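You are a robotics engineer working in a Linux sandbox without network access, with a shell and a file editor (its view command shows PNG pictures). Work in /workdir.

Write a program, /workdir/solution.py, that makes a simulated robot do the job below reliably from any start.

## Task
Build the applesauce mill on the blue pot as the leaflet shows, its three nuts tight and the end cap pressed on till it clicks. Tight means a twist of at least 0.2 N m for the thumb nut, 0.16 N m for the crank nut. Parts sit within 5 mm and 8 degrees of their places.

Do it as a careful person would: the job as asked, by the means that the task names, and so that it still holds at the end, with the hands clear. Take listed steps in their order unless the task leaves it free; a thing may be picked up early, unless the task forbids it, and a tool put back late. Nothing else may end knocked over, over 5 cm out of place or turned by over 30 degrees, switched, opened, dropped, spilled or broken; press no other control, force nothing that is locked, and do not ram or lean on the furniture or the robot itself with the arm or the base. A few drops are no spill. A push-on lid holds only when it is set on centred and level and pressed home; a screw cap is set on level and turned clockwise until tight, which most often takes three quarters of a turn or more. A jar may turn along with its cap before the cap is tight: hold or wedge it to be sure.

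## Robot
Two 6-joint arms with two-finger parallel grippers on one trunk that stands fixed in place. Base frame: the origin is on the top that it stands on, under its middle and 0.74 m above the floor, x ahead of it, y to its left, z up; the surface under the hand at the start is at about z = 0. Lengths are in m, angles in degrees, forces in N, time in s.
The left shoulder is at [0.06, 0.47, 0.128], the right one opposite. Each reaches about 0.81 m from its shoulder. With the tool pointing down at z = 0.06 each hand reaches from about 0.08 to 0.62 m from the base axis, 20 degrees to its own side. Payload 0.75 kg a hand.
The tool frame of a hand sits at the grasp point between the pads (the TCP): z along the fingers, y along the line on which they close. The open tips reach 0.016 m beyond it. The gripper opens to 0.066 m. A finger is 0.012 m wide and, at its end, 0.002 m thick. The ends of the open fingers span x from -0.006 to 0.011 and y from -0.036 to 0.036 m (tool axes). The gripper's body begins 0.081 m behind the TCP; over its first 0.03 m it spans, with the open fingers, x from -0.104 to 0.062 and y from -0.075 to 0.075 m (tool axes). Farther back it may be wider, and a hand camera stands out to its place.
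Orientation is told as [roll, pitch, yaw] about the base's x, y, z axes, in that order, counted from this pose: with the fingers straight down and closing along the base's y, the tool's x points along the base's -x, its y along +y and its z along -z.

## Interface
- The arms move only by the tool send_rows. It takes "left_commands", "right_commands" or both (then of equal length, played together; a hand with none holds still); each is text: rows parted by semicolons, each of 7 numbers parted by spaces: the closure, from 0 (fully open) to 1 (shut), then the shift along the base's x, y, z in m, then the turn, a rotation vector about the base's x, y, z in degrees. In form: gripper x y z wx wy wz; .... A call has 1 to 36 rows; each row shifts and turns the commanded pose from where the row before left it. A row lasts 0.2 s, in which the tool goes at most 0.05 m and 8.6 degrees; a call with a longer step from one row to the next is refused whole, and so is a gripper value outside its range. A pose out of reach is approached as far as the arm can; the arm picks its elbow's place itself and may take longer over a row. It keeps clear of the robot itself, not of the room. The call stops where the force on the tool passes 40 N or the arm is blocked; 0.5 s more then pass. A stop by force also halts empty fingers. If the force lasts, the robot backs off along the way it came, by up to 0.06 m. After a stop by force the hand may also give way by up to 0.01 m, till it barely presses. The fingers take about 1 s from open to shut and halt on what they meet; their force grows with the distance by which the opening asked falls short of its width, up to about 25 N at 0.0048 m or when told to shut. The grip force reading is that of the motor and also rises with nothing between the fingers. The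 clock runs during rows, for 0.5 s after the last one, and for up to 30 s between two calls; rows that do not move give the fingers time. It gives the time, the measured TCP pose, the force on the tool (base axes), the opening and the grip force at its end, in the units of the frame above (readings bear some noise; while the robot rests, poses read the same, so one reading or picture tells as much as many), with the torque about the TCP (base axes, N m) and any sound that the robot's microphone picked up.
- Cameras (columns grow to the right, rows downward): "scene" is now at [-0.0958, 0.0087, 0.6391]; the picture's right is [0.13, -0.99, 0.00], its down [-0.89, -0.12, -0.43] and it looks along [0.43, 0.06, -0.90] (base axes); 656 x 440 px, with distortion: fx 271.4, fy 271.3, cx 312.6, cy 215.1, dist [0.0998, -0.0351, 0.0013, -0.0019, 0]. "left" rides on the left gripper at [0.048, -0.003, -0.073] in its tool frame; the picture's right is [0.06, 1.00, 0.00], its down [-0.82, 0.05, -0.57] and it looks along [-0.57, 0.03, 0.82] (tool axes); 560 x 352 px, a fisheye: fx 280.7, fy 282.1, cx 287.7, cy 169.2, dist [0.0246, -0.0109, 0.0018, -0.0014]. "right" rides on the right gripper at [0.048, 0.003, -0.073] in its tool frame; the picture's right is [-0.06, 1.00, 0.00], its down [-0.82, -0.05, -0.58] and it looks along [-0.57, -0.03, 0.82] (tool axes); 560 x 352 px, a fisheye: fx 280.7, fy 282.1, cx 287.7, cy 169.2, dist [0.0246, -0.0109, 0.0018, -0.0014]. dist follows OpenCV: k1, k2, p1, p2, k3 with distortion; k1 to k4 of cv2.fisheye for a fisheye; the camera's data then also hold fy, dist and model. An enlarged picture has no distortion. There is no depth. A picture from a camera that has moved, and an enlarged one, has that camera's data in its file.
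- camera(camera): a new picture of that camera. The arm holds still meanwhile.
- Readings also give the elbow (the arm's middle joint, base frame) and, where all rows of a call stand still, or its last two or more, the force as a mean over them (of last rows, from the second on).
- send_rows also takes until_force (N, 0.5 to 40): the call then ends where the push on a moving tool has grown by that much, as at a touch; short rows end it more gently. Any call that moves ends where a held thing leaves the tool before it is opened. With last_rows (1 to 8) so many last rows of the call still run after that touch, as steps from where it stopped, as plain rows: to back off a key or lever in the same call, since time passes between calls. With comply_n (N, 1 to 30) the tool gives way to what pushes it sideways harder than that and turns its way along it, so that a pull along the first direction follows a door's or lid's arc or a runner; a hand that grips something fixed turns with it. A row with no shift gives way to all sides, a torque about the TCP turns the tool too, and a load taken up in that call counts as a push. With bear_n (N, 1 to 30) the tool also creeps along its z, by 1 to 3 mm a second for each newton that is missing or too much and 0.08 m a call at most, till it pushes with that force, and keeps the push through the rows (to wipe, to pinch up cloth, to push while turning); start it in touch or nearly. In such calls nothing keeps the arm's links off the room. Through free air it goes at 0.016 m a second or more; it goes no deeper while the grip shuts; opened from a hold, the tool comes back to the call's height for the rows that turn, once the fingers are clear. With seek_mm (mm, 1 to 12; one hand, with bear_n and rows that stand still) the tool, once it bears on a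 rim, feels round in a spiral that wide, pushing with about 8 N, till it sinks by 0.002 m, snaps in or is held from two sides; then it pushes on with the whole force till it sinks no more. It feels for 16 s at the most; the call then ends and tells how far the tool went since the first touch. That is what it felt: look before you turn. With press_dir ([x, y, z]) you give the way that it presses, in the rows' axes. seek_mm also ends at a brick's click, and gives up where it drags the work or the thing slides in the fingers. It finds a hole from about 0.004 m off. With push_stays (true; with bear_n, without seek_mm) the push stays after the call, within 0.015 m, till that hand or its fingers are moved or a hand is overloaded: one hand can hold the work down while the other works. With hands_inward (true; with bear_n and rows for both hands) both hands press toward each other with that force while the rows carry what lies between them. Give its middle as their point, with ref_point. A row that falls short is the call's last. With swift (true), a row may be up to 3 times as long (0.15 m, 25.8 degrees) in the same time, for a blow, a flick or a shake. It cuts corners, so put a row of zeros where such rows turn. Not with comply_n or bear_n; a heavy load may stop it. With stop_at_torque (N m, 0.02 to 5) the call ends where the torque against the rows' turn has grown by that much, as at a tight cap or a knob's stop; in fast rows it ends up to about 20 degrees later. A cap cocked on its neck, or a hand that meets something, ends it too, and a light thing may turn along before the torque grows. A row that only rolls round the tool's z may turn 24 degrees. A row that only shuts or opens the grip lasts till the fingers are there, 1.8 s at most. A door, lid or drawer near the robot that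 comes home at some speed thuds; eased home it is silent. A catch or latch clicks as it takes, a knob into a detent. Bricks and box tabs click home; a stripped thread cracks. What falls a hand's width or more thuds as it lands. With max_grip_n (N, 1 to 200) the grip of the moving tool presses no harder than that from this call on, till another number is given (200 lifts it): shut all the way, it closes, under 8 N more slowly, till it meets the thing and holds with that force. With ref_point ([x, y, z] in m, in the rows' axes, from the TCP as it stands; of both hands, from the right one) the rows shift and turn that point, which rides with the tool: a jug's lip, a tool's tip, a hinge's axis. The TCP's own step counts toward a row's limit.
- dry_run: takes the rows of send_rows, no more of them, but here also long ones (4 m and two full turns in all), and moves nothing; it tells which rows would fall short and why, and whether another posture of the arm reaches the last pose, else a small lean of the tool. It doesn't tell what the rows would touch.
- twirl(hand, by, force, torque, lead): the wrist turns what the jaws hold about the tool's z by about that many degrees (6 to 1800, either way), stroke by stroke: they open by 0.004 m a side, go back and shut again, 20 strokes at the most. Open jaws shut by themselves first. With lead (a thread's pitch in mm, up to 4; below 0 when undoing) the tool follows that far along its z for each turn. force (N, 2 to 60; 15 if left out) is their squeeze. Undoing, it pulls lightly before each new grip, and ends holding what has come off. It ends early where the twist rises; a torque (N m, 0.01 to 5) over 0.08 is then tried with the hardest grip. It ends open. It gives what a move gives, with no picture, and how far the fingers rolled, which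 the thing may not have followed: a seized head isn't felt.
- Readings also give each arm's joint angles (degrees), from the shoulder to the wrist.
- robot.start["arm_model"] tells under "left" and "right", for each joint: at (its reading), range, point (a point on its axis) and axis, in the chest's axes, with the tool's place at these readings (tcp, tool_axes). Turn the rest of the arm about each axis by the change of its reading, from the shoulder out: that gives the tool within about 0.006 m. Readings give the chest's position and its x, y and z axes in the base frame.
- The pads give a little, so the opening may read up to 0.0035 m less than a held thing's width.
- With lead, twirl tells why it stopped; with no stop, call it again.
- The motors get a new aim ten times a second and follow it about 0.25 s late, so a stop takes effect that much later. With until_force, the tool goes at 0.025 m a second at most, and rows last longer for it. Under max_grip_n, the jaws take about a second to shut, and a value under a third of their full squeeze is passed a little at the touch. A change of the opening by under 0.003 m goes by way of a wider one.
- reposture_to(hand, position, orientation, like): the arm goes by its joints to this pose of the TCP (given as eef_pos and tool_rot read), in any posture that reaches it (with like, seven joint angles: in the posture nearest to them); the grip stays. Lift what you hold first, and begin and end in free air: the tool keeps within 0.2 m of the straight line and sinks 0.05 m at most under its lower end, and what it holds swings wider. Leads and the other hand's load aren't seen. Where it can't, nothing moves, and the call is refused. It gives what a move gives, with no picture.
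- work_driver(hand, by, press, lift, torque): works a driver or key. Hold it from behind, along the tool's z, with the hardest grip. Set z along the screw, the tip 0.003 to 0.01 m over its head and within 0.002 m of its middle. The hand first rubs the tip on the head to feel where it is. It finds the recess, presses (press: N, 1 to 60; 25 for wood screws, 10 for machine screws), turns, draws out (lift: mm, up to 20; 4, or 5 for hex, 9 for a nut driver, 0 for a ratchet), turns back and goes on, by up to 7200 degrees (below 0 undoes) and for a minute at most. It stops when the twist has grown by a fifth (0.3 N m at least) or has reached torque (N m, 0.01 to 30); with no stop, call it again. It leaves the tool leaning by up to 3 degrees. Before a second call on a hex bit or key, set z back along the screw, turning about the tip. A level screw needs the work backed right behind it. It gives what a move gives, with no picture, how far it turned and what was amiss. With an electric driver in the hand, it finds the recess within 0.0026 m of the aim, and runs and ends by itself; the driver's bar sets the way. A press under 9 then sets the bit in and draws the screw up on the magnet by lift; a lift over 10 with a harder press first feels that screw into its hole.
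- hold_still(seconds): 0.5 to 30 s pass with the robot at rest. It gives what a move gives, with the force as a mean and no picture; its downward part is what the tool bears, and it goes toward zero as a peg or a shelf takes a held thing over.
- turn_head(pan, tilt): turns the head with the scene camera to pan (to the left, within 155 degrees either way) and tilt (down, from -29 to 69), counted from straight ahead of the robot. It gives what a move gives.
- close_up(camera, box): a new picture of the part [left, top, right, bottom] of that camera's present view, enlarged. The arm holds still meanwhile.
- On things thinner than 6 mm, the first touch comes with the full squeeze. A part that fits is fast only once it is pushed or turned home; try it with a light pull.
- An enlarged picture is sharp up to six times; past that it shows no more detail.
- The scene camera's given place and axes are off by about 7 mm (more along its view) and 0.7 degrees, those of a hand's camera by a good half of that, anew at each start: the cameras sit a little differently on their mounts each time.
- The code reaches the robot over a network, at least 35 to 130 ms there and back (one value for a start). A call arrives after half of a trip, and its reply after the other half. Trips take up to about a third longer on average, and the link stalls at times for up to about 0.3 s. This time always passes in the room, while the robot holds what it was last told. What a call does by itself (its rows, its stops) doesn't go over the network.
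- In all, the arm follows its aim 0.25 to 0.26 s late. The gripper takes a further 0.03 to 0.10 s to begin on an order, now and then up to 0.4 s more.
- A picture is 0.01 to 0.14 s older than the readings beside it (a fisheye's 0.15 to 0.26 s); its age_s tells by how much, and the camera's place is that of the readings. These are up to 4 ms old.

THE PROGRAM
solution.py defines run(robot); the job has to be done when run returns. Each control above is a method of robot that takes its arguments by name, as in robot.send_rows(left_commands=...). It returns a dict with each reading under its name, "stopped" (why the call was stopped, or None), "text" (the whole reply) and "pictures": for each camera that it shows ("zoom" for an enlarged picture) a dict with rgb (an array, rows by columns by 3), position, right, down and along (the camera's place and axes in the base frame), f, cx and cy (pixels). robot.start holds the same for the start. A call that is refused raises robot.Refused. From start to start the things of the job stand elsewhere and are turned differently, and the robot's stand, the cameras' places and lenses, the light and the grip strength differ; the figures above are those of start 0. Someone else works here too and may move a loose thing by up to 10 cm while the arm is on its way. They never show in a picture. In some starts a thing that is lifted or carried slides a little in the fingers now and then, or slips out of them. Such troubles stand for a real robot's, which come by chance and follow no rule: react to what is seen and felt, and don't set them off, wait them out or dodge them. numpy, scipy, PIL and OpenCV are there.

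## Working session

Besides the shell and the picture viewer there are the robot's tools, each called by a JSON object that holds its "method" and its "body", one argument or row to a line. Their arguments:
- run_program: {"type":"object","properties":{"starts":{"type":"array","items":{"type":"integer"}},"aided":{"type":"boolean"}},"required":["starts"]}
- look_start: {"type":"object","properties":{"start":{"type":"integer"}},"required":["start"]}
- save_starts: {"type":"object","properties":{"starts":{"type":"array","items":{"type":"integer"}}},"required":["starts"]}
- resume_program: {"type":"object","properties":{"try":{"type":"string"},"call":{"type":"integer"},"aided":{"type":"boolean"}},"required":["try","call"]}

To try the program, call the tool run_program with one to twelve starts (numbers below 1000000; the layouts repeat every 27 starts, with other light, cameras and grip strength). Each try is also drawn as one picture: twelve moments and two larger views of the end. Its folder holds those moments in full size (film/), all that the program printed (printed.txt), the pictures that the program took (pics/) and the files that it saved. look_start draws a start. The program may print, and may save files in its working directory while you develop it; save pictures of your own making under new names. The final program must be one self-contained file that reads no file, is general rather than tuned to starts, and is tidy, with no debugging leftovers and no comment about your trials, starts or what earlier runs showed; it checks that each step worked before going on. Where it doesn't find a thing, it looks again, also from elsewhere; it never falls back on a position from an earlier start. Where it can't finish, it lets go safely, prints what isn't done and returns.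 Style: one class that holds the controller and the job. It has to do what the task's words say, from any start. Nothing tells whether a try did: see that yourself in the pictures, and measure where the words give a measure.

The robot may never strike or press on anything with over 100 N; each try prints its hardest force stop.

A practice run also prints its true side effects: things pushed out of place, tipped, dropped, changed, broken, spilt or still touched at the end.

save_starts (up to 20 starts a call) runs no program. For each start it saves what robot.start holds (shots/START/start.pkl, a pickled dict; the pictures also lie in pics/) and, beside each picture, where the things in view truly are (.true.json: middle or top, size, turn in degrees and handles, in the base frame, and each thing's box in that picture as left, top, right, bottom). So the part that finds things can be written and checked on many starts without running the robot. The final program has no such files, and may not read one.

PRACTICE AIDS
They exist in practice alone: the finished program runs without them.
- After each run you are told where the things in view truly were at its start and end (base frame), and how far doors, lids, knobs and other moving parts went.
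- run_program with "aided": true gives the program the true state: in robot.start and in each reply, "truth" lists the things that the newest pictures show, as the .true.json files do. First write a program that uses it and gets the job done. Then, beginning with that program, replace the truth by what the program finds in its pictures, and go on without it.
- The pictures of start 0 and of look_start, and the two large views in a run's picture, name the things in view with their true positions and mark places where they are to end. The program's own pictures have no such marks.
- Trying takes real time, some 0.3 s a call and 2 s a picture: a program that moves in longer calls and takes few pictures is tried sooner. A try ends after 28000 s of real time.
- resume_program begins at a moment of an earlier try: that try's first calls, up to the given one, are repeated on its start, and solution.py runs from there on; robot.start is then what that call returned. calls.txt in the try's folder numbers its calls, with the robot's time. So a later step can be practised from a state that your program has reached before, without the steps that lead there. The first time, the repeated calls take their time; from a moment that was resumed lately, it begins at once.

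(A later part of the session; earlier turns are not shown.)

View /workdir/v/a.jpg

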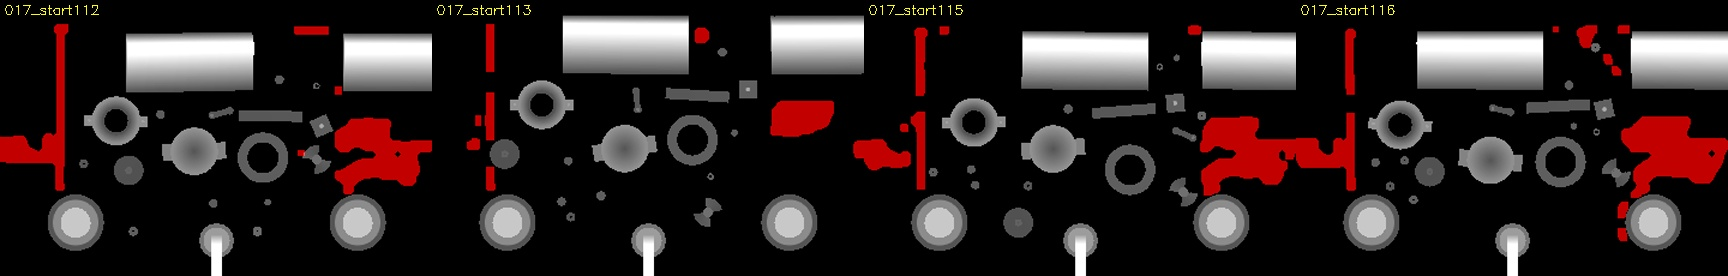

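```bash
cd /workdir && wc -l src/*.py dev.py && cat src/00_head.py
```

```text
  273 src/00_head.py
  121 src/10_filter.py
  273 src/20_vision.py
   53 src/30_motion.py
  168 src/40_plan.py
  164 src/50_search.py
  215 src/60_job.py
  129 dev.py
 1396 total
"""Builds the applesauce mill on the blue pot, step by step as its leaflet shows.

Every part has a small solid model. The models' outlines are fitted to the edges in the pictures, and one Kalman filter
joins these fits into the poses of the parts, of the cameras and of the hands, whose joint errors it learns on the way.
Models are given in mm, everything else in m; angles are in degrees unless a name says otherwise.
"""
import itertools
from collections import namedtuple

import cv2
import numpy as np
from numpy.linalg import inv, norm
from scipy.spatial import ConvexHull, KDTree
from scipy.spatial.transform import Rotation

MM = 0.001

# base: the part that it goes on; seat: its place there; entry: the height over the seat where it may first touch;
# period: the turn after which it looks the same, 0 if round; pads: the heights to grip it at; width: its width there.
Part = namedtuple('Part', 'base seat entry period pads width')
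Mishap = RuntimeError


def pose(turn=(0, 0, 0), at=(0, 0, 0)):
    """A rigid transform from a rotation vector and a position."""
    result = np.eye(4)
    result[:3, :3] = cv2.Rodrigues(np.radians(np.asarray(turn, float)))[0]
    result[:3, 3] = at
    return result


def shift(x=0.0, y=0.0, z=0.0):
    return pose(at=(x, y, z))


def spin(angle):
    return pose((0, 0, angle))


def twist(x):
    """The transform for a small step of three lengths and three angles in radians."""
    return pose(np.degrees(x[3:]), x[:3])


def untwist(T):
    return np.r_[T[:3, 3], Rotation.from_matrix(T[:3, :3]).as_rotvec()]


def step_between(a, b):
    """The shift and the turn, both in the base's axes, that lead from pose a to pose b."""
    return np.r_[b[:3, 3] - a[:3, 3], Rotation.from_matrix(b[:3, :3] @ a[:3, :3].T).as_rotvec(degrees=True)]


def stepped(T, step):
    result = pose(step[3:]) @ T
    result[:3, 3] = T[:3, 3] + step[:3]
    return result


def adjoint(T):
    R = T[:3, :3]
    return np.block([[R, np.cross(np.eye(3), T[:3, 3]) @ R], [np.zeros((3, 3)), R]])


def moved(T, points):
    return np.asarray(points) @ T[:3, :3].T + T[:3, 3]


def unit(v):
    return v / (norm(v, axis=-1, keepdims=True) + 1e-12)


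def bearing(v):
    return np.degrees(np.arctan2(v[1], v[0]))


def lean(T):
    return np.degrees(np.arccos(np.clip(T[2, 2], -1, 1)))


def wrapped(angle, period=360):
    return (angle + period / 2) % period - period / 2


def spread(mm, degrees):
    """The covariance of a pose from its standard deviations, each one number or three."""
    return np.diag(np.r_[np.ones(3) * mm * MM, np.radians(np.ones(3) * degrees)] ** 2)


def lathe(*profile, x=0):
    """A turned solid from its (radius, height) corners, listed anticlockwise."""
    return 'lathe', np.array(profile, float) * MM, np.array([x * MM, 0, 0])


def wire(points):
    """Edges without a body."""
    return 'wire', np.array(points, float) * MM, None


def hull(points):
    """A convex body without edges."""
    points = np.array(points, float) * MM
    return 'hull', points, np.unique(ConvexHull(points).equations.round(7), axis=0)


def block(x0, x1, y, z0, z1):
    return hull(list(itertools.product((x0, x1), (-y, y), (z0, z1))))


def ring(radius, z, x=0):
    a = np.linspace(0, 2 * np.pi, 33)
    return wire(np.c_[x + radius * np.cos(a), radius * np.sin(a), z + 0 * a])


def bore(radius, depth, x=0):
    """The edges of a hole through a plate."""
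    upper = ring(radius, depth, x)
    return [upper, ('wire', upper[1], (x * MM, radius * MM, depth * MM))]


def oblong(x0, x1, y, z):
    return wire([(x0, -y, z), (x1, -y, z), (x1, y, z), (x0, y, z), (x0, -y, z)])


def box(x0, x1, y, z0, z1):
    posts = [wire([(x, side, z0), (x, side, z1)]) for x in (x0, x1) for side in (-y, y)]
    return [block(x0, x1, y, z0, z1), oblong(x0, x1, y, z0), oblong(x0, x1, y, z1), *posts]


def pot_handle(s):
    legs = [wire([(s * 78, y, 64), (s * 93, y, 64)]) for y in (-26.9, -19.1, 19.1, 26.9)]
    bow = [wire([(s * x, -16, 64), (s * x, 16, 64)]) for x in (96.2, 104)]
    return [*legs, *bow, block(s * 78, s * 104, 26, 60, 64)]


def bowl_lug(s):
    stud = lathe((0, 80), (2.8, 80), (2.8, 100), (2.2, 101), (0, 101), x=s * 90)
    edge = wire([(s * 78, -16, 80), (s * 104, -16, 80), (s * 104, 16, 80), (s * 78, 16, 80)])
    return [block(s * 77, s * 104, 16, 76.5, 80), block(s * 77, s * 81, 16, 79, 80.6), edge, stud]


def paddle_blade(s):
    a = np.radians(np.r_[0, np.linspace(0, 90, 13), 90])
    r = np.r_[14.3, [45.2] * 13, 14.3]
    edge = np.c_[s * r * np.cos(a), s * r * np.sin(a), 2.9 + 16.8 * a / a[-1]]
    slices = [np.vstack([edge[i:i + 4], edge[[i, i + 3]] * (0.3, 0.3, 1)]) for i in (1, 4, 7, 10)]
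    return [wire(edge), *[hull(np.vstack([p - (0, 0, 0.8), p - (0, 0, 2.5)])) for p in slices]]


def board():
    return [wire([(0, 210, 2), (153, 210, 265), (153, -210, 265), (0, -210, 2), (0, 210, 2)]),
            hull([(x, y, z) for x, z in ((1, 0), (154, 265), (193, 0)) for y in (-209, 209)])]


def arm_base():
    return [lathe((0, 0), (92, 0), (92, 5), (76, 6), (72, 75), (48, 76), (48, 150), (0, 150))]


def finger(s, opening):
    def placed(points):
        return [(x, s * (opening / MM / 2 + y), z) for x, y, z in points]

    edge = [(16.6, 20, -25), (8.6, 1.6, 16), (8.6, -0.1, 16), (-1.4, -0.1, 16), (-20, 5.1, -35)]
    tip = edge + [(-1.4, 1.6, 16), (-17, 20, -25), (18.5, 5.1, -35)]
    root = [(x, y, z) for x in (-21, 20) for y, z in ((5, -35), (21, -25), (33, -38), (33, -81), (8, -81))]
    return [wire(placed(edge)), hull(placed(tip)), hull(placed(root))]


class MillBuilder:
    """The controller and the job."""

    SHAPES = {
        'pot': [lathe((0, 0), (74, 0), (77, 3.2), (77, 79.7), (73.5, 79.7), (0, 5)),
                *pot_handle(1), *pot_handle(-1)],
        'collar': [lathe((53.7, 0), (71, 0), (71, 6.3), (82.1, 6.3), (82.1, 17.8), (53.7, 17.8))],
        'bowl': [lathe((41.1, 0), (53.4, 0), (53.4, 18), (60, 18), (60, 20.2), (54.8, 20.2), (78, 77), (79.3, 77),
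                       (79.3, 80), (75, 80), (49.3, 13), (49.3, 4), (41.1, 4)), *bowl_lug(1), *bowl_lug(-1)],
        'sieve': [lathe((0, 0), (47.5, 0), (47.5, 2.4), (9.9, 2.4), (9.9, 21.7), (6.1, 21.7), (4.4, 19.6), (4.4, 4),
                        (0, 4))],
        'holder': box(-28, 28, 28, 0, 20),
        'left base': arm_base(),
        'right base': arm_base(),
        'mast': [lathe((0, 0), (55, 0), (55, 45), (42, 45), (42, 95), (0, 95)),
                 hull([(x - 0.25 * z, y, 95 + z) for x in (-18, 18) for y in (-18, 18) for z in (0, 480)])],
        'leaflet': board(),
        'other leaflet': board(),
        'spindle': [lathe((0, 0), (2.5, 0), (4, 1.5), (4, 15), (0, 15)), *box(-5.5, 5.5, 5.5, 15, 35.8),
                    lathe((0, 36), (5, 36), (5, 89.3), (0, 89.3)), *box(-3.4, 3.4, 3.4, 89.3, 96.3),
                    lathe((0, 97.3), (2.8, 97.3), (2.8, 107.8), (1.9, 109), (0, 109))],
        'paddle': [lathe((0, 0), (14.3, 0), (14.3, 39.9), (0, 39.9)), oblong(-6, 6, 6, 40.01), *paddle_blade(1),
                   *paddle_blade(-1)],
        'spring': [lathe((7.4, 0), (9, 0), (9, 23), (7.4, 23))],
        'washer': [lathe((5.7, 0), (13, 0), (13, 6.5), (12.5, 7), (6.4, 7), (5.7, 6))],
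        'bar': [*box(-104, 104, 16, 0, 10), *bore(3.6, 10, 90), *bore(3.6, 10, -90), *bore(8.3, 10)],
        'first thumb nut': [lathe((3.3, 0), (12.4, 0), (12.15, 14), (3.3, 14))],
        'second thumb nut': [lathe((3.3, 0), (12.4, 0), (12.15, 14), (3.3, 14))],
        'bush': [lathe((5.3, 0), (7.9, 0), (7.9, 9.5), (13, 9.5), (13, 17.5), (12.6, 18), (6.1, 18), (5.3, 17.2))],
        'crank': [lathe((0, 0), (11, 0), (11, 9.1), (0, 9.1)), oblong(-3.7, 3.7, 3.7, 9.11), block(8, 53, 7.7, 0, 9.2),
                  *[wire([(8, y, z), (52, y, z)]) for y in (-7.7, 7.7) for z in (0, 9.1)],
                  lathe((0, 0), (11, 0), (11, 8.8), (4, 8.8), (4, 47.9), (2, 50), (0, 50), x=60)],
        'crank nut': [lathe((3.2, 0), (13.2, 0), (13.1, 15), (3.2, 15))],
        'grip': [lathe((4.6, 0), (11.3, 0), (11.3, 8.8), (13.5, 19.8), (13.5, 28), (11, 31), (5.4, 31), (4.6, 30.3))],
        'cap': [lathe((0, 0), (9, 0), (9, 12.9), (6, 15.1), (4, 15.8), (0, 16)), ring(9.05, 8.6)],
    }
    # The leaflet's steps, in their order.
    PARTS = {
        'collar': Part('pot', (0, 0, 74), 6, 0, (12,), 28.6),
        'bowl': Part('collar', (0, 0, 0), 18, 180, (55,), 3),
        'sieve': Part('bowl', (0, 0, 4), 10, 0, (11,), 19.8),
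        'spindle': Part('sieve', (0, 0, 6), 16, 90, (72, 84), 10),
        'paddle': Part('spindle', (0, 0, -2), 111, 180, (30,), 28.6),
        'spring': Part('spindle', (0, 0, 38), 71, 0, (13,), 18),
        'washer': Part('spindle', (0, 0, 61), 48, 0, (5,), 26),
        'bar': Part('bowl', (0, 0, 80), 39, 180, (5.5,), 32),
        'first thumb nut': Part('bowl', (90, 0, 90), 11, 0, (7,), 24.5),
        'second thumb nut': Part('bowl', (-90, 0, 90), 11, 0, (7,), 24.5),
        'bush': Part('spindle', (0, 0, 70.5), 39, 0, (13,), 26),
        'crank': Part('spindle', (0, 0, 89.3), 20, 360, (5.5,), 15.6),
        'crank nut': Part('spindle', (0, 0, 98.6), 11, 0, (8,), 26.2),
        'grip': Part('crank', (60, 0, 9), 41, 0, (23,), 27),
        'cap': Part('crank', (60, 0, 41), 9, 0, (7,), 18),
    }
    # What is looked for, the plainest things first.
    SOUGHT = ('leaflet', 'other leaflet', 'bowl', 'pot', 'collar', 'sieve', 'bar', 'paddle', 'holder', 'first thumb nut',
              'second thumb nut', 'washer', 'bush', 'crank nut', 'grip', 'cap', 'crank', 'spring')
    # Log lightness against the picture, log red over green and log blue over green; then how much each may vary.
    COLOURS = {
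        ('paddle', 'first thumb nut', 'second thumb nut', 'cap'): ((-0.3, 0.85, -0.08), (0.6, 0.25, 0.15)),
        ('washer',): ((-0.5, 0.24, -0.9), (0.7, 0.15, 0.25)),
        ('collar', 'bar', 'crank nut'): ((-0.65, -0.06, 0.08), (0.45, 0.12, 0.15)),
        ('bush', 'leaflet', 'other leaflet'): ((0.55, 0, 0), (0.35, 0.12, 0.15)),
        ('grip', 'holder'): ((0, 0.22, -0.28), (0.4, 0.14, 0.17)),
        ('pot', 'bowl', 'sieve', 'spindle', 'spring', 'crank'): ((0, 0.05, -0.05), (0.5, 0.15, 0.2)),
    }
    # The gripper's rail, its camera, its motor and the housing on its far side.
    GRIPPER = [block(-24, 22, 76, -112, -81), block(42, 64, 11, -92, -72), block(-28, 28, 28, -225, -112),
               block(-106, -24, 24, -145, -90)]
    HANDS = ('left', 'right')
    UPPER_ARM, FOREARM, WRIST = 0.30594, 0.3, 0.1997
    JOINT_RANGE = np.array([(-165, 165), (-45, 76), (14, 160), (-110, 110), (15, 123), (-168, 168)])
    WIDEST = 0.066
    DOWN = pose((0, 180, 0))
    PAD = np.array([0.002, 0, 0.012])
    TABLE = np.array([(-0.03, -0.56), (0.72, 0.56)])
    MAP, CELL, MAP_CORNER = (330, 500), 0.004, np.array([-0.4, -1.0])

    # About how far each joint's aim has to lead before friction lets the joint follow.
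    PLAY = np.array([0.17, 0.7, 0.4, 0.12, 0.15, 0.1])

    def __init__(self, robot):
        start = robot.start
        self.robot, self.random = robot, np.random.default_rng(0)
        self.parent, self.local, self.slot, self.errors, self.cov = {}, {}, {}, {}, np.zeros((0, 0))
        self.lens = {word + ' camera': picture for word, picture in start['pictures'].items()}
        self.shoulder = {h: np.add(start['chest position'], start['arm_model'][h]['point'][1]) for h in self.HANDS}
        self.read = {h: self.reading(start, h) for h in self.HANDS}
        self.aim = {h: self.posture(h, self.read[h]) for h in self.HANDS}
        self.droop = {h: np.zeros(6) for h in self.HANDS}
        self.closure = {h: 0.0 for h in self.HANDS}
        self.opening = {h: start[h + '_opening'] for h in self.HANDS}
        self.given_mount = {h: inv(self.read[h]) @ self.given_pose(start['pictures'][h]) for h in self.HANDS}
        self.skins = {name: self.skin(shape, 0.003) for name, shape in self.SHAPES.items()}
        self.body = self.skin(self.GRIPPER, 0.012)
        self.finger = self.skin(finger(1, 0), 0.006)
        self.unknown = np.zeros(self.MAP, np.float32)
        self.add_frame('mast', None, np.eye(4), spread(0, 0))
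        for hand in self.HANDS:
            self.add_frame(hand + ' base', None, shift(*self.shoulder[hand][:2]), spread(0, 0))
            self.errors[hand + ' arm'] = np.zeros(9)
            self.add_frame(hand + ' arm', None, self.read[hand], np.diag(np.radians([1.5] * 6 + [0.5] * 3) ** 2))
            self.add_frame(hand, hand + ' arm', np.eye(4), spread(0.8, 0.2))
            self.add_frame(hand + ' camera', hand, self.given_mount[hand], spread(5, 0.4))
```

```bash
cd /workdir && cat src/10_filter.py src/20_vision.py
```

```text
    # ---- Kinematics. A posture is six angles: swivel, shoulder, elbow, forearm roll, wrist bend and tool roll. ----

    def links(self, hand, posture):
        """The frames at the shoulder, the elbow, the wrist and the tool."""
        swivel, shoulder, elbow, roll, bend, tool_roll = posture
        frames = [pose((0, 0, swivel), self.shoulder[hand]) @ pose((0, shoulder, 0))]
        frames.append(frames[0] @ pose((0, elbow, 0), (0, 0, self.UPPER_ARM)))
        frames.append(frames[1] @ pose((0, 0, roll), (0, 0, self.FOREARM)) @ pose((0, bend, 0)))
        frames.append(frames[2] @ pose((0, 0, tool_roll), (0, 0, self.WRIST)))
        return frames

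    def posture(self, hand, tool):
        """The elbow-up posture for a tool pose; out of reach, its elbow is straight."""
        a, b = self.UPPER_ARM, self.FOREARM
        wrist = tool[:3, 3] - self.WRIST * tool[:3, 2] - self.shoulder[hand]
        elbow = np.arccos(np.clip((wrist @ wrist - a * a - b * b) / (2 * a * b), -1, 1))
        shoulder = np.arccos(wrist[2] / norm(wrist)) - np.arctan2(b * np.sin(elbow), a + b * np.cos(elbow))
        shoulder, elbow = np.degrees([shoulder, elbow])
        rest = inv(spin(bearing(wrist)) @ pose((0, shoulder + elbow, 0))) @ tool
        side = 1 if rest[0, 2] >= 0 else -1
        return np.array([bearing(wrist), shoulder, elbow, bearing(side * rest[:2, 2]), side * lean(rest),
                         bearing(side * rest[2, :2] * (-1, 1))])

    def joint_room(self, posture):
        """How far each joint is from the nearer end of its range."""
        return np.minimum(posture - self.JOINT_RANGE[:, 0], self.JOINT_RANGE[:, 1] - posture)

    def true_tool(self, hand, read, errors):
        """The tool's pose for a read one, given six joint offsets and three sags in radians."""
        posture = self.posture(hand, read)
        sag = np.sin(np.radians(np.cumsum(posture[[1, 2, 4]]))) * errors[6:]
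        return self.links(hand, posture + np.degrees(errors[:6] + [0, sag[0], sag[1], 0, sag[2], 0]))[3]

    def as_read(self, hand, tool):
        """What the robot would read with the hand truly at this pose."""
        goal, read = tool @ inv(self.local[hand]), tool
        for _ in range(4):
            read = self.links(hand, self.posture(hand, read))[3]
            read = read @ inv(self.true_tool(hand, read, self.errors[hand + ' arm'])) @ goal
        return read

    # ---- The filter: a tree of frames, each with an uncertain pose in its parent. None is the base frame. ----

    def add_frame(self, name, parent, local, covariance):
        """Adds a frame, or forgets all that was known of it."""
        if name not in self.slot:
            self.slot[name] = slice(len(self.cov), len(self.cov) + len(covariance))
            self.cov = np.pad(self.cov, (0, len(covariance)))
        slot = self.slot[name]
        self.parent[name], self.local[name] = parent, local
        self.cov[slot, :] = self.cov[:, slot] = 0
        self.cov[slot, slot] = covariance

    def chain(self, name):
        return [name] + self.chain(self.parent[name]) if name else []

    def where(self, name, within=None):
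        result = np.eye(4)
        for frame in self.chain(name):
            result = self.local[frame] @ result
        return inv(self.where(within)) @ result if within else result

    def sensitivity(self, name, within):
        """How a frame's pose within another one changes with the state, in its own axes."""
        result, here = np.zeros((6, len(self.cov))), inv(self.where(name))
        for sign, start in ((1, name), (-1, within)):
            for frame in self.chain(start):
                effect = sign * adjoint(here @ self.where(frame))
                if frame in self.errors:
                    hand, back = frame.split()[0], inv(self.local[frame])
                    nudged = [self.true_tool(hand, self.read[hand], self.errors[frame] + e) for e in 1e-5 * np.eye(9)]
                    effect = effect @ np.array([untwist(back @ T) / 1e-5 for T in nudged]).T
                result[:, self.slot[frame]] += effect
        return result

    def doubt(self, name, within):
        J = self.sensitivity(name, within)
        return J @ self.cov @ J.T + spread(0.02, 0.02)

    def learn(self, name, within, information, pull):
        """Takes in a measurement of one frame within another, given in information form."""
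        J = self.sensitivity(name, within)
        gain = self.cov @ J.T @ inv(np.eye(6) + information @ J @ self.cov @ J.T)
        change = gain @ pull
        self.cov = self.cov - gain @ information @ J @ self.cov
        self.cov = (self.cov + self.cov.T) / 2
        for frame in self.local:
            if frame in self.errors:
                hand = frame.split()[0]
                self.errors[frame] = self.errors[frame] + change[self.slot[frame]]
                self.local[frame] = self.true_tool(hand, self.read[hand], self.errors[frame])
            else:
                self.local[frame] = self.local[frame] @ twist(change[self.slot[frame]])

    def assume(self, name, within, expected, covariance):
        information = inv(covariance)
        self.learn(name, within, information, information @ untwist(inv(self.where(name, within)) @ expected))

    def loosen(self, name, covariance, pivot=np.eye(4)):
        """Allows for an unknown motion about a pivot, which is given in the frame itself."""
        self.cov[self.slot[name], self.slot[name]] += adjoint(pivot) @ covariance @ adjoint(pivot).T

    def attach(self, name, parent):
        """From now on the frame moves with another parent."""
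        change = np.eye(len(self.cov))
        change[self.slot[name]] = self.sensitivity(name, parent)
        self.local[name], self.parent[name] = self.where(name, parent), parent
        self.cov = change @ self.cov @ change.T

    def track(self, hand, read):
        """Follows a new reading. The hand's small error beyond the joint model fades as the arm moves on."""
        step = step_between(self.read[hand], read)
        kept = np.exp(-(norm(step[:3]) + 0.003 * norm(step[3:]) + 0.002) / 0.2)
        slot = self.slot[hand]
        self.cov[slot, :] *= kept
        self.cov[:, slot] *= kept
        self.cov[slot, slot] += (1 - kept ** 2) * spread(0.8, 0.2)
        self.local[hand] = twist(kept * untwist(self.local[hand]))
        self.read[hand] = read
        self.local[hand + ' arm'] = self.true_tool(hand, read, self.errors[hand + ' arm'])

    # ---- Models as a camera sees them ----

    def shape(self, name):
        if name in self.HANDS:
            return [*finger(1, self.opening[name]), *finger(-1, self.opening[name]), *self.GRIPPER]
        return self.SHAPES[name]

    def things(self):
        return [name for name in self.SHAPES if name in self.local]

    @staticmethod
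    def outline(shape, eye, gap):
        """Points on the creases and silhouettes, their tangents, and the same points just off the surface."""
        pieces = []

        def line(a, b, lift):
            count = int(norm(b - a) / gap + 0.7)
            points = a + (np.arange(count)[:, None] + 0.5) / max(count, 1) * (b - a)
            pieces.append((points, np.tile(unit(b - a), (count, 1)), points + lift))

        for kind, corners, extra in shape:
            if kind == 'wire':
                along = np.r_[0, np.cumsum(norm(np.diff(corners, axis=0), axis=1))]
                at = np.arange(gap / 2, along[-1], gap)
                points = np.array([np.interp(at, along, column) for column in corners.T]).T
                tangents = unit(np.diff(corners, axis=0))[np.searchsorted(along, at) - 1]
                if extra is None:
                    pieces.append((points, tangents, points))
                else:
                    x, radius, depth = extra
                    lower = points - (0, 0, depth)
                    mouth = lower + (eye - lower) * depth / max(eye[2], depth)
                    seen = norm(mouth[:, :2] - (x, 0), axis=1) < radius
                    pieces.append((lower[seen], tangents[seen], mouth[seen]))
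            elif kind == 'lathe':
                centre = extra
                sides = np.roll(corners, -1, 0) - corners
                outward = unit(sides)[:, ::-1] * (1, -1)
                view = eye - centre
                for i, (r, z) in enumerate(corners):
                    if r > 0 and outward[i] @ outward[i - 1] < 0.92:
                        a = np.linspace(0, 2 * np.pi, int(np.clip(2 * np.pi * r / gap, 8, 240)), endpoint=False)
                        radial = np.c_[np.cos(a), np.sin(a), 0 * a]
                        points, lift = centre + r * radial + (0, 0, z), 0.15 * MM * unit(outward[i] + outward[i - 1])
                        pieces.append((points, np.cross((0, 0, 1), radial), points + lift[0] * radial + (0, 0, lift[1])))
                    if outward[i, 0] > 0.3:
                        facing = (r + outward[i, 1] / outward[i, 0] * (z - view[2])) / (norm(view[:2]) + 1e-9)
                        if abs(facing) < 0.95:
                            for a in np.arctan2(view[1], view[0]) + np.arccos(facing) * np.array([1, -1]):
                                plane = np.array([(np.cos(a), np.sin(a), 0), (0, 0, 1)])
                                start = centre + corners[i] @ plane
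                                line(start, start + sides[i] @ plane, 0.15 * MM * outward[i] @ plane)
        return [np.vstack(column) for column in zip(*pieces)]

    @staticmethod
    def hidden(shape, points, eye, margin=-0.15 * MM):
        """Which points the shape hides from the eye."""
        result, ray = np.zeros(len(points), bool), eye - points
        with np.errstate(all='ignore'):
            for kind, corners, extra in shape:
                if kind == 'hull':
                    slope = ray @ extra[:, :3].T
                    t = (margin - points @ extra[:, :3].T - extra[:, 3]) / slope
                    result |= np.where(slope < 0, t, 0).max(1, initial=0) < np.where(slope >= 0, t, 1).min(1, initial=1)
                elif kind == 'lathe':
                    p, (r, z), (dr, dz) = points - extra, corners.T, (np.roll(corners, -1, 0) - corners).T
                    dz = np.where(abs(dz) < 1e-6, 1e-6, dz)
                    u, v = r + (p[:, 2:] - z) * dr / dz, ray[:, 2:] * dr / dz
                    a = (ray * ray)[:, :2].sum(1, keepdims=True) - v * v
                    b = (ray * p)[:, :2].sum(1, keepdims=True) - u * v
                    root = np.sqrt(b * b - a * ((p * p)[:, :2].sum(1, keepdims=True) - u * u))
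                    for t in ((root - b) / a, -(root + b) / a):
                        share = (p[:, 2:] + t * ray[:, 2:] - z) / dz
                        result |= ((t > 0) & (t < 1) & (share >= 0) & (share <= 1)).any(1)
        return result

    def in_sight(self, points, camera, but=(), eye=None):
        """Which points of the base frame no known thing and no hand hides from the camera, or from another eye."""
        result, eye = np.ones(len(points), bool), self.where(camera)[:3, 3] if eye is None else eye
        for name in (*self.HANDS, *self.things()):
            if name not in but:
                shape = self.shape(name)[:6] if camera == name + ' camera' else self.shape(name)
                margin, back = 0.7 * MM if name in self.HANDS else -0.15 * MM, inv(self.where(name))
                result[result] = ~self.hidden(shape, moved(back, points[result]), moved(back, eye), margin)
        return result

    # ---- Pictures ----

    @staticmethod
    def given_pose(picture):
        result = pose(at=picture['position'])
        axes = np.array([picture['right'], picture['down'], picture['along']]).T
        result[:3, :3] = Rotation.from_matrix(axes).as_matrix()
        return result

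    @staticmethod
    def project(picture, points):
        """The pixels of points in the camera's frame."""
        flat = points[:, :2] / np.maximum(points[:, 2:], 0.01)
        r2 = (flat * flat).sum(1, keepdims=True) + 1e-18
        if picture.get('model') == 'fisheye':
            angle = np.arctan(np.sqrt(r2))
            flat = flat * angle / np.sqrt(r2) * np.polyval([*picture['dist'][::-1], 1], angle ** 2)
        elif picture.get('model') == 'radial':
            flat = flat * np.polyval([*picture['dist'][1::-1], 1], np.minimum(r2, 2))
        return flat * (picture['f'], picture.get('fy', picture['f'])) + (picture['cx'], picture['cy'])

    @staticmethod
    def inside(picture, pixels):
        return ((pixels > 3) & (pixels < np.array(picture['rgb'].shape[1::-1]) - 4)).all(-1)

    def take(self, camera, points=None):
        """A new picture, enlarged to the given points of the base frame; None if they are out of view."""
        lens, word = self.lens[camera], camera.split()[0]
        if points is None:
            picture = self.robot.camera(camera=word)['pictures'][word]
        else:
            size = np.array(lens['rgb'].shape[1::-1])
            pixels = self.project(lens, moved(inv(self.where(camera)), points))
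            low, high = np.clip(pixels.min(0), 0, size), np.clip(pixels.max(0), 0, size)
            if (high - low).min() < 2:
                return None
            half = np.maximum((high - low) / 2, 32)
            middle = np.clip((low + high) / 2, half, size - half)
            frame = [int(round(v)) for v in (*(middle - half), *(middle + half))]
            picture = self.robot.close_up(camera=word, box=frame)['pictures']['zoom']
        if word in self.HANDS:
            self.track(word, self.given_pose(picture) @ inv(self.given_mount[word]))
        return dict(picture, camera=camera, smooth=cv2.GaussianBlur(picture['rgb'].astype(np.float32), (0, 0), 0.8))

    @staticmethod
    def edge_field(smooth):
        """The strength of thinned edges, from 0 to 1, and the cosine and sine of twice their normal's angle."""
        level = cv2.blur(smooth, (5, 5)) + 25
        gx, gy = (cv2.Sobel(smooth, -1, i, 1 - i, scale=1 / 8) / level for i in (1, 0))
        cos, sin = (cv2.GaussianBlur(g.mean(2), (0, 0), 0.7) for g in (gx * gx - gy * gy, 2 * gx * gy))
        power = np.hypot(cos, sin) + 1e-12
        return power / (power + 0.015 ** 2) * (power / cv2.dilate(power, np.ones((3, 3)))) ** 2, cos / power, sin / power

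    def edge_maps(self, picture, slack):
        """For each of 12 directions, how well an edge within some pixels of slack supports an outline point."""
        if 'edges' not in picture:
            strength, cos, sin = self.edge_field(picture['smooth'])
            picture['edges'] = [(strength * np.clip(cos * np.cos(a) + sin * np.sin(a), 0, 1) ** 3).astype(np.float32)
                                for a in np.arange(12) * np.pi / 6]
        if slack not in picture:
            disc = cv2.getStructuringElement(cv2.MORPH_ELLIPSE, (2 * slack + 1,) * 2)
            maps = np.array([cv2.GaussianBlur(cv2.dilate(e, disc), (0, 0), 0.6 * slack + 0.6) for e in picture['edges']])
            picture[slack] = maps - 0.5 * maps.mean(0)
        return picture[slack]

    def nearest_edges(self, picture, pixels, normals, reach):
        """For each outline point, the distance along its normal to the likeliest edge, and that edge's strength."""
        at, along = np.arange(-reach - 1, reach + 1.1, 0.5), normals[:, ::-1] * (1, -1)
        lines = [((pixels + o * along)[:, None] + at[:, None] * normals[:, None]).astype(np.float32) for o in (-2, 0, 2)]
        colours = [cv2.remap(picture['smooth'], line, None, cv2.INTER_CUBIC, borderMode=cv2.BORDER_REPLICATE)
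                   for line in lines]
        colour = np.mean(colours, 0)
        slope = colour[:, 2:] - colour[:, :-2]
        steep = norm(slope, axis=2)
        before, here, after = steep[:, :-2], steep[:, 1:-1], steep[:, 2:]
        askew = norm(np.diff(colours, axis=0), axis=3).mean(0)[:, 2:-2] / (here + 1e-6)
        contrast = norm(slope / (colour[:, 1:-1] + 25), axis=2)[:, 1:-1]
        peak = (here >= before) & (here > after) & (contrast > 0.01)
        offset = (at[2:-2] + 0.25 * (before - after) / np.minimum(before - 2 * here + after, -1e-9)) * peak
        strength = contrast ** 2 / (contrast ** 2 + 0.035 ** 2) * peak / (1 + askew ** 4)
        best = np.arange(len(pixels)), (strength * contrast ** 0.3 * np.exp(-2 * (at[2:-2] / reach) ** 2)).argmax(1)
        return offset[best], strength[best] * self.inside(picture, pixels)

    def traced(self, picture, T, points, tangents):
        """An outline's pixels, their normals, the bins of those, and how the pixels move with the pose."""
        pixels = self.project(picture, moved(T, points))
        normals = unit(self.project(picture, moved(T, points + 1e-4 * tangents)) - pixels)[:, ::-1] * (1, -1)
        motion = [(self.project(picture, moved(T @ twist(e), points)) - pixels) / 1e-6 for e in 1e-6 * np.eye(6)]
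        return pixels, normals, np.round(bearing(normals.T) / 15).astype(int) % 12, np.stack(motion, 2)

    def visible_outline(self, picture, name, T, border=0):
        camera, eye = picture['camera'], inv(T)[:3, 3]
        points, tangents, lifted = self.outline(self.shape(name), eye, 4 * norm(eye) / picture['f'])
        pixels = self.project(picture, moved(T, points))
        keep = ((pixels > 3 - border) & (pixels < np.array(picture['rgb'].shape[1::-1]) - 4 + border)).all(1)
        if name not in self.HANDS:
            keep[keep] = ~self.hidden(self.shape(name), lifted[keep], eye)
        keep[keep] = self.in_sight(moved(self.where(camera) @ T, lifted[keep]), camera, but=[name])
        return points[keep], tangents[keep]

    def coarse_fit(self, picture, outline, T, covariance):
        """Slides the outline over the picture, then lets a shrinking cloud of poses find the best one."""
        points, tangents = (column[::len(column) // 300 + 1] for column in outline)
        pixels, normals, bins, motion = self.traced(picture, T, points, tangents)
        height, width = picture['rgb'].shape[:2]
        slide, prior = motion.mean(0), inv(covariance)
        range_2d = slide @ covariance @ slide.T + 2 * np.eye(2)
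        gain = covariance @ slide.T @ inv(range_2d)
        across = np.einsum('ij,ijk->ik', normals, motion)
        warp = np.sqrt(abs(np.einsum('ij,jk,ik->i', across, covariance - gain @ slide @ covariance, across).mean()))
        reach, slack = int(min(3.5 * np.sqrt(range_2d.max()), 220)), 1 if warp < 3 else 3
        maps, side = self.edge_maps(picture, slack), 2 * reach + 1
        score = np.zeros((side, side), np.float32)
        for (x, y), direction in zip(np.round(pixels).astype(int) - reach, bins):
            x0, y0, x1, y1 = max(x, 0), max(y, 0), min(x + side, width), min(y + side, height)
            if x0 < x1 and y0 < y1:
                score[y0 - y:y1 - y, x0 - x:x1 - x] += maps[direction, y0:y1, x0:x1]
        slides = np.stack(np.meshgrid(*[np.arange(side) - reach] * 2), 2).reshape(-1, 2)
        best = gain @ slides[np.argmax(score.ravel() / len(bins) - 0.004 * (slides @ inv(range_2d) * slides).sum(1))]
        cloud = inv(prior + slide.T @ slide / (1 + warp) ** 2)
        for slack in [slack] * 4 + [1] * 3 + [0] * 4:
            steps = self.random.standard_normal((300, 6)) @ np.linalg.cholesky(cloud + 1e-13 * np.eye(6)).T
            pixels, _, bins, _ = self.traced(picture, T @ twist(best), points, tangents)
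            x, y = np.round(pixels[:, :, None] + motion @ steps.T).astype(int).transpose(1, 2, 0)
            score = self.edge_maps(picture, slack)[bins, y.clip(0, height - 1), x.clip(0, width - 1)].mean(1)
            elite = steps[np.argsort(0.002 * ((best + steps) @ prior * (best + steps)).sum(1) - score)[:30]]
            best, cloud = best + elite.mean(0), 0.3 * cloud + 0.7 * elite.T @ elite / 30
        return best

    def fit(self, picture, name, T, covariance):
        """Fits a model that is expected at pose T in the camera's frame; None if too little of it is in view."""
        outline = self.visible_outline(picture, name, T, border=20)
        if len(outline[0]) < 16:
            return None
        step = self.coarse_fit(picture, outline, T, covariance)
        outline = self.visible_outline(picture, name, T @ twist(step))
        if len(outline[0]) < 16:
            return None
        variance = 0.3 ** 2 + (0.12 * MM * picture['f'] / norm(moved(T, outline[0]), axis=1)) ** 2
        for reach in (3, 3, 2, 2, 2):
            pixels, normals, _, motion = self.traced(picture, T @ twist(step), *outline)
            offset, strength = self.nearest_edges(picture, pixels, normals, reach)
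            across = np.einsum('ij,ijk->ik', normals, motion)
            weight = strength / (1 + (2 * offset / reach) ** 2) ** 2 * min(1, 30 / len(offset)) / variance
            information = across.T @ (weight[:, None] * across)
            pull = across.T @ (weight * offset) + information @ step
            step = np.linalg.solve(information + inv(covariance), pull)
        support = strength * (abs(offset) < 1.3)
        return dict(pose=T @ twist(step), information=information, pull=pull, quality=support.mean(), pixels=pixels,
                    support=support, surprise=np.sqrt(step @ inv(covariance) @ step))

    def measure(self, picture, name, roomy=False):
        """Fits a known thing and, if it is there, learns from that. Tells whether it is, or None if it can't be seen."""
        camera = picture['camera']
        expected, doubt = self.where(name, camera), self.doubt(name, camera)
        found = self.fit(picture, name, expected, doubt)
        if found is None:
            return None
        if roomy and found['quality'] < 0.85:
            leeway = self.leeway(name)
            shifted = self.fit(picture, name, expected, doubt + leeway)
            if shifted and shifted['quality'] > max(found['quality'] + 0.1, 0.5):
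                self.loosen(name, leeway)
                found = shifted
        there = found['quality'] > 0.42 and found['surprise'] < 6
        if there:
            self.learn(name, camera, found['information'], found['pull'])
        return there

    def leeway(self, name):
        """How far a thing may have moved unnoticed, in the fingers or where it stands."""
        if self.parent[name] in self.HANDS:
            pivot = adjoint(inv(self.local[name]) @ shift(*self.PAD))
            return pivot @ spread((4, 0.3, 4), (2, 8, 2)) @ pivot.T
        turn = 8 if name not in self.PARTS or self.PARTS[name].period else 0
        return spread((2, 2, 3), (2, 2, turn)) if self.parent[name] else spread((6, 6, 0), (0, 0, turn))

    def around(self, name, radius=0.012):
        """Points round a thing, with a margin."""
        points = moved(self.where(name), self.skins[name][::7])
        return (points + radius * np.vstack([np.eye(3), -np.eye(3)])[:, None]).reshape(-1, 3)

    def look(self, camera, name, margin=0.012, landmarks=()):
        """Takes a picture of a thing and measures the landmarks and the thing in it. Tells which of them are there."""
        picture = self.take(camera, self.around(name, margin))
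        names = [n for n in landmarks if n != name] + [name]
        return {n: picture and self.measure(picture, n, roomy=n == name) for n in names}
```

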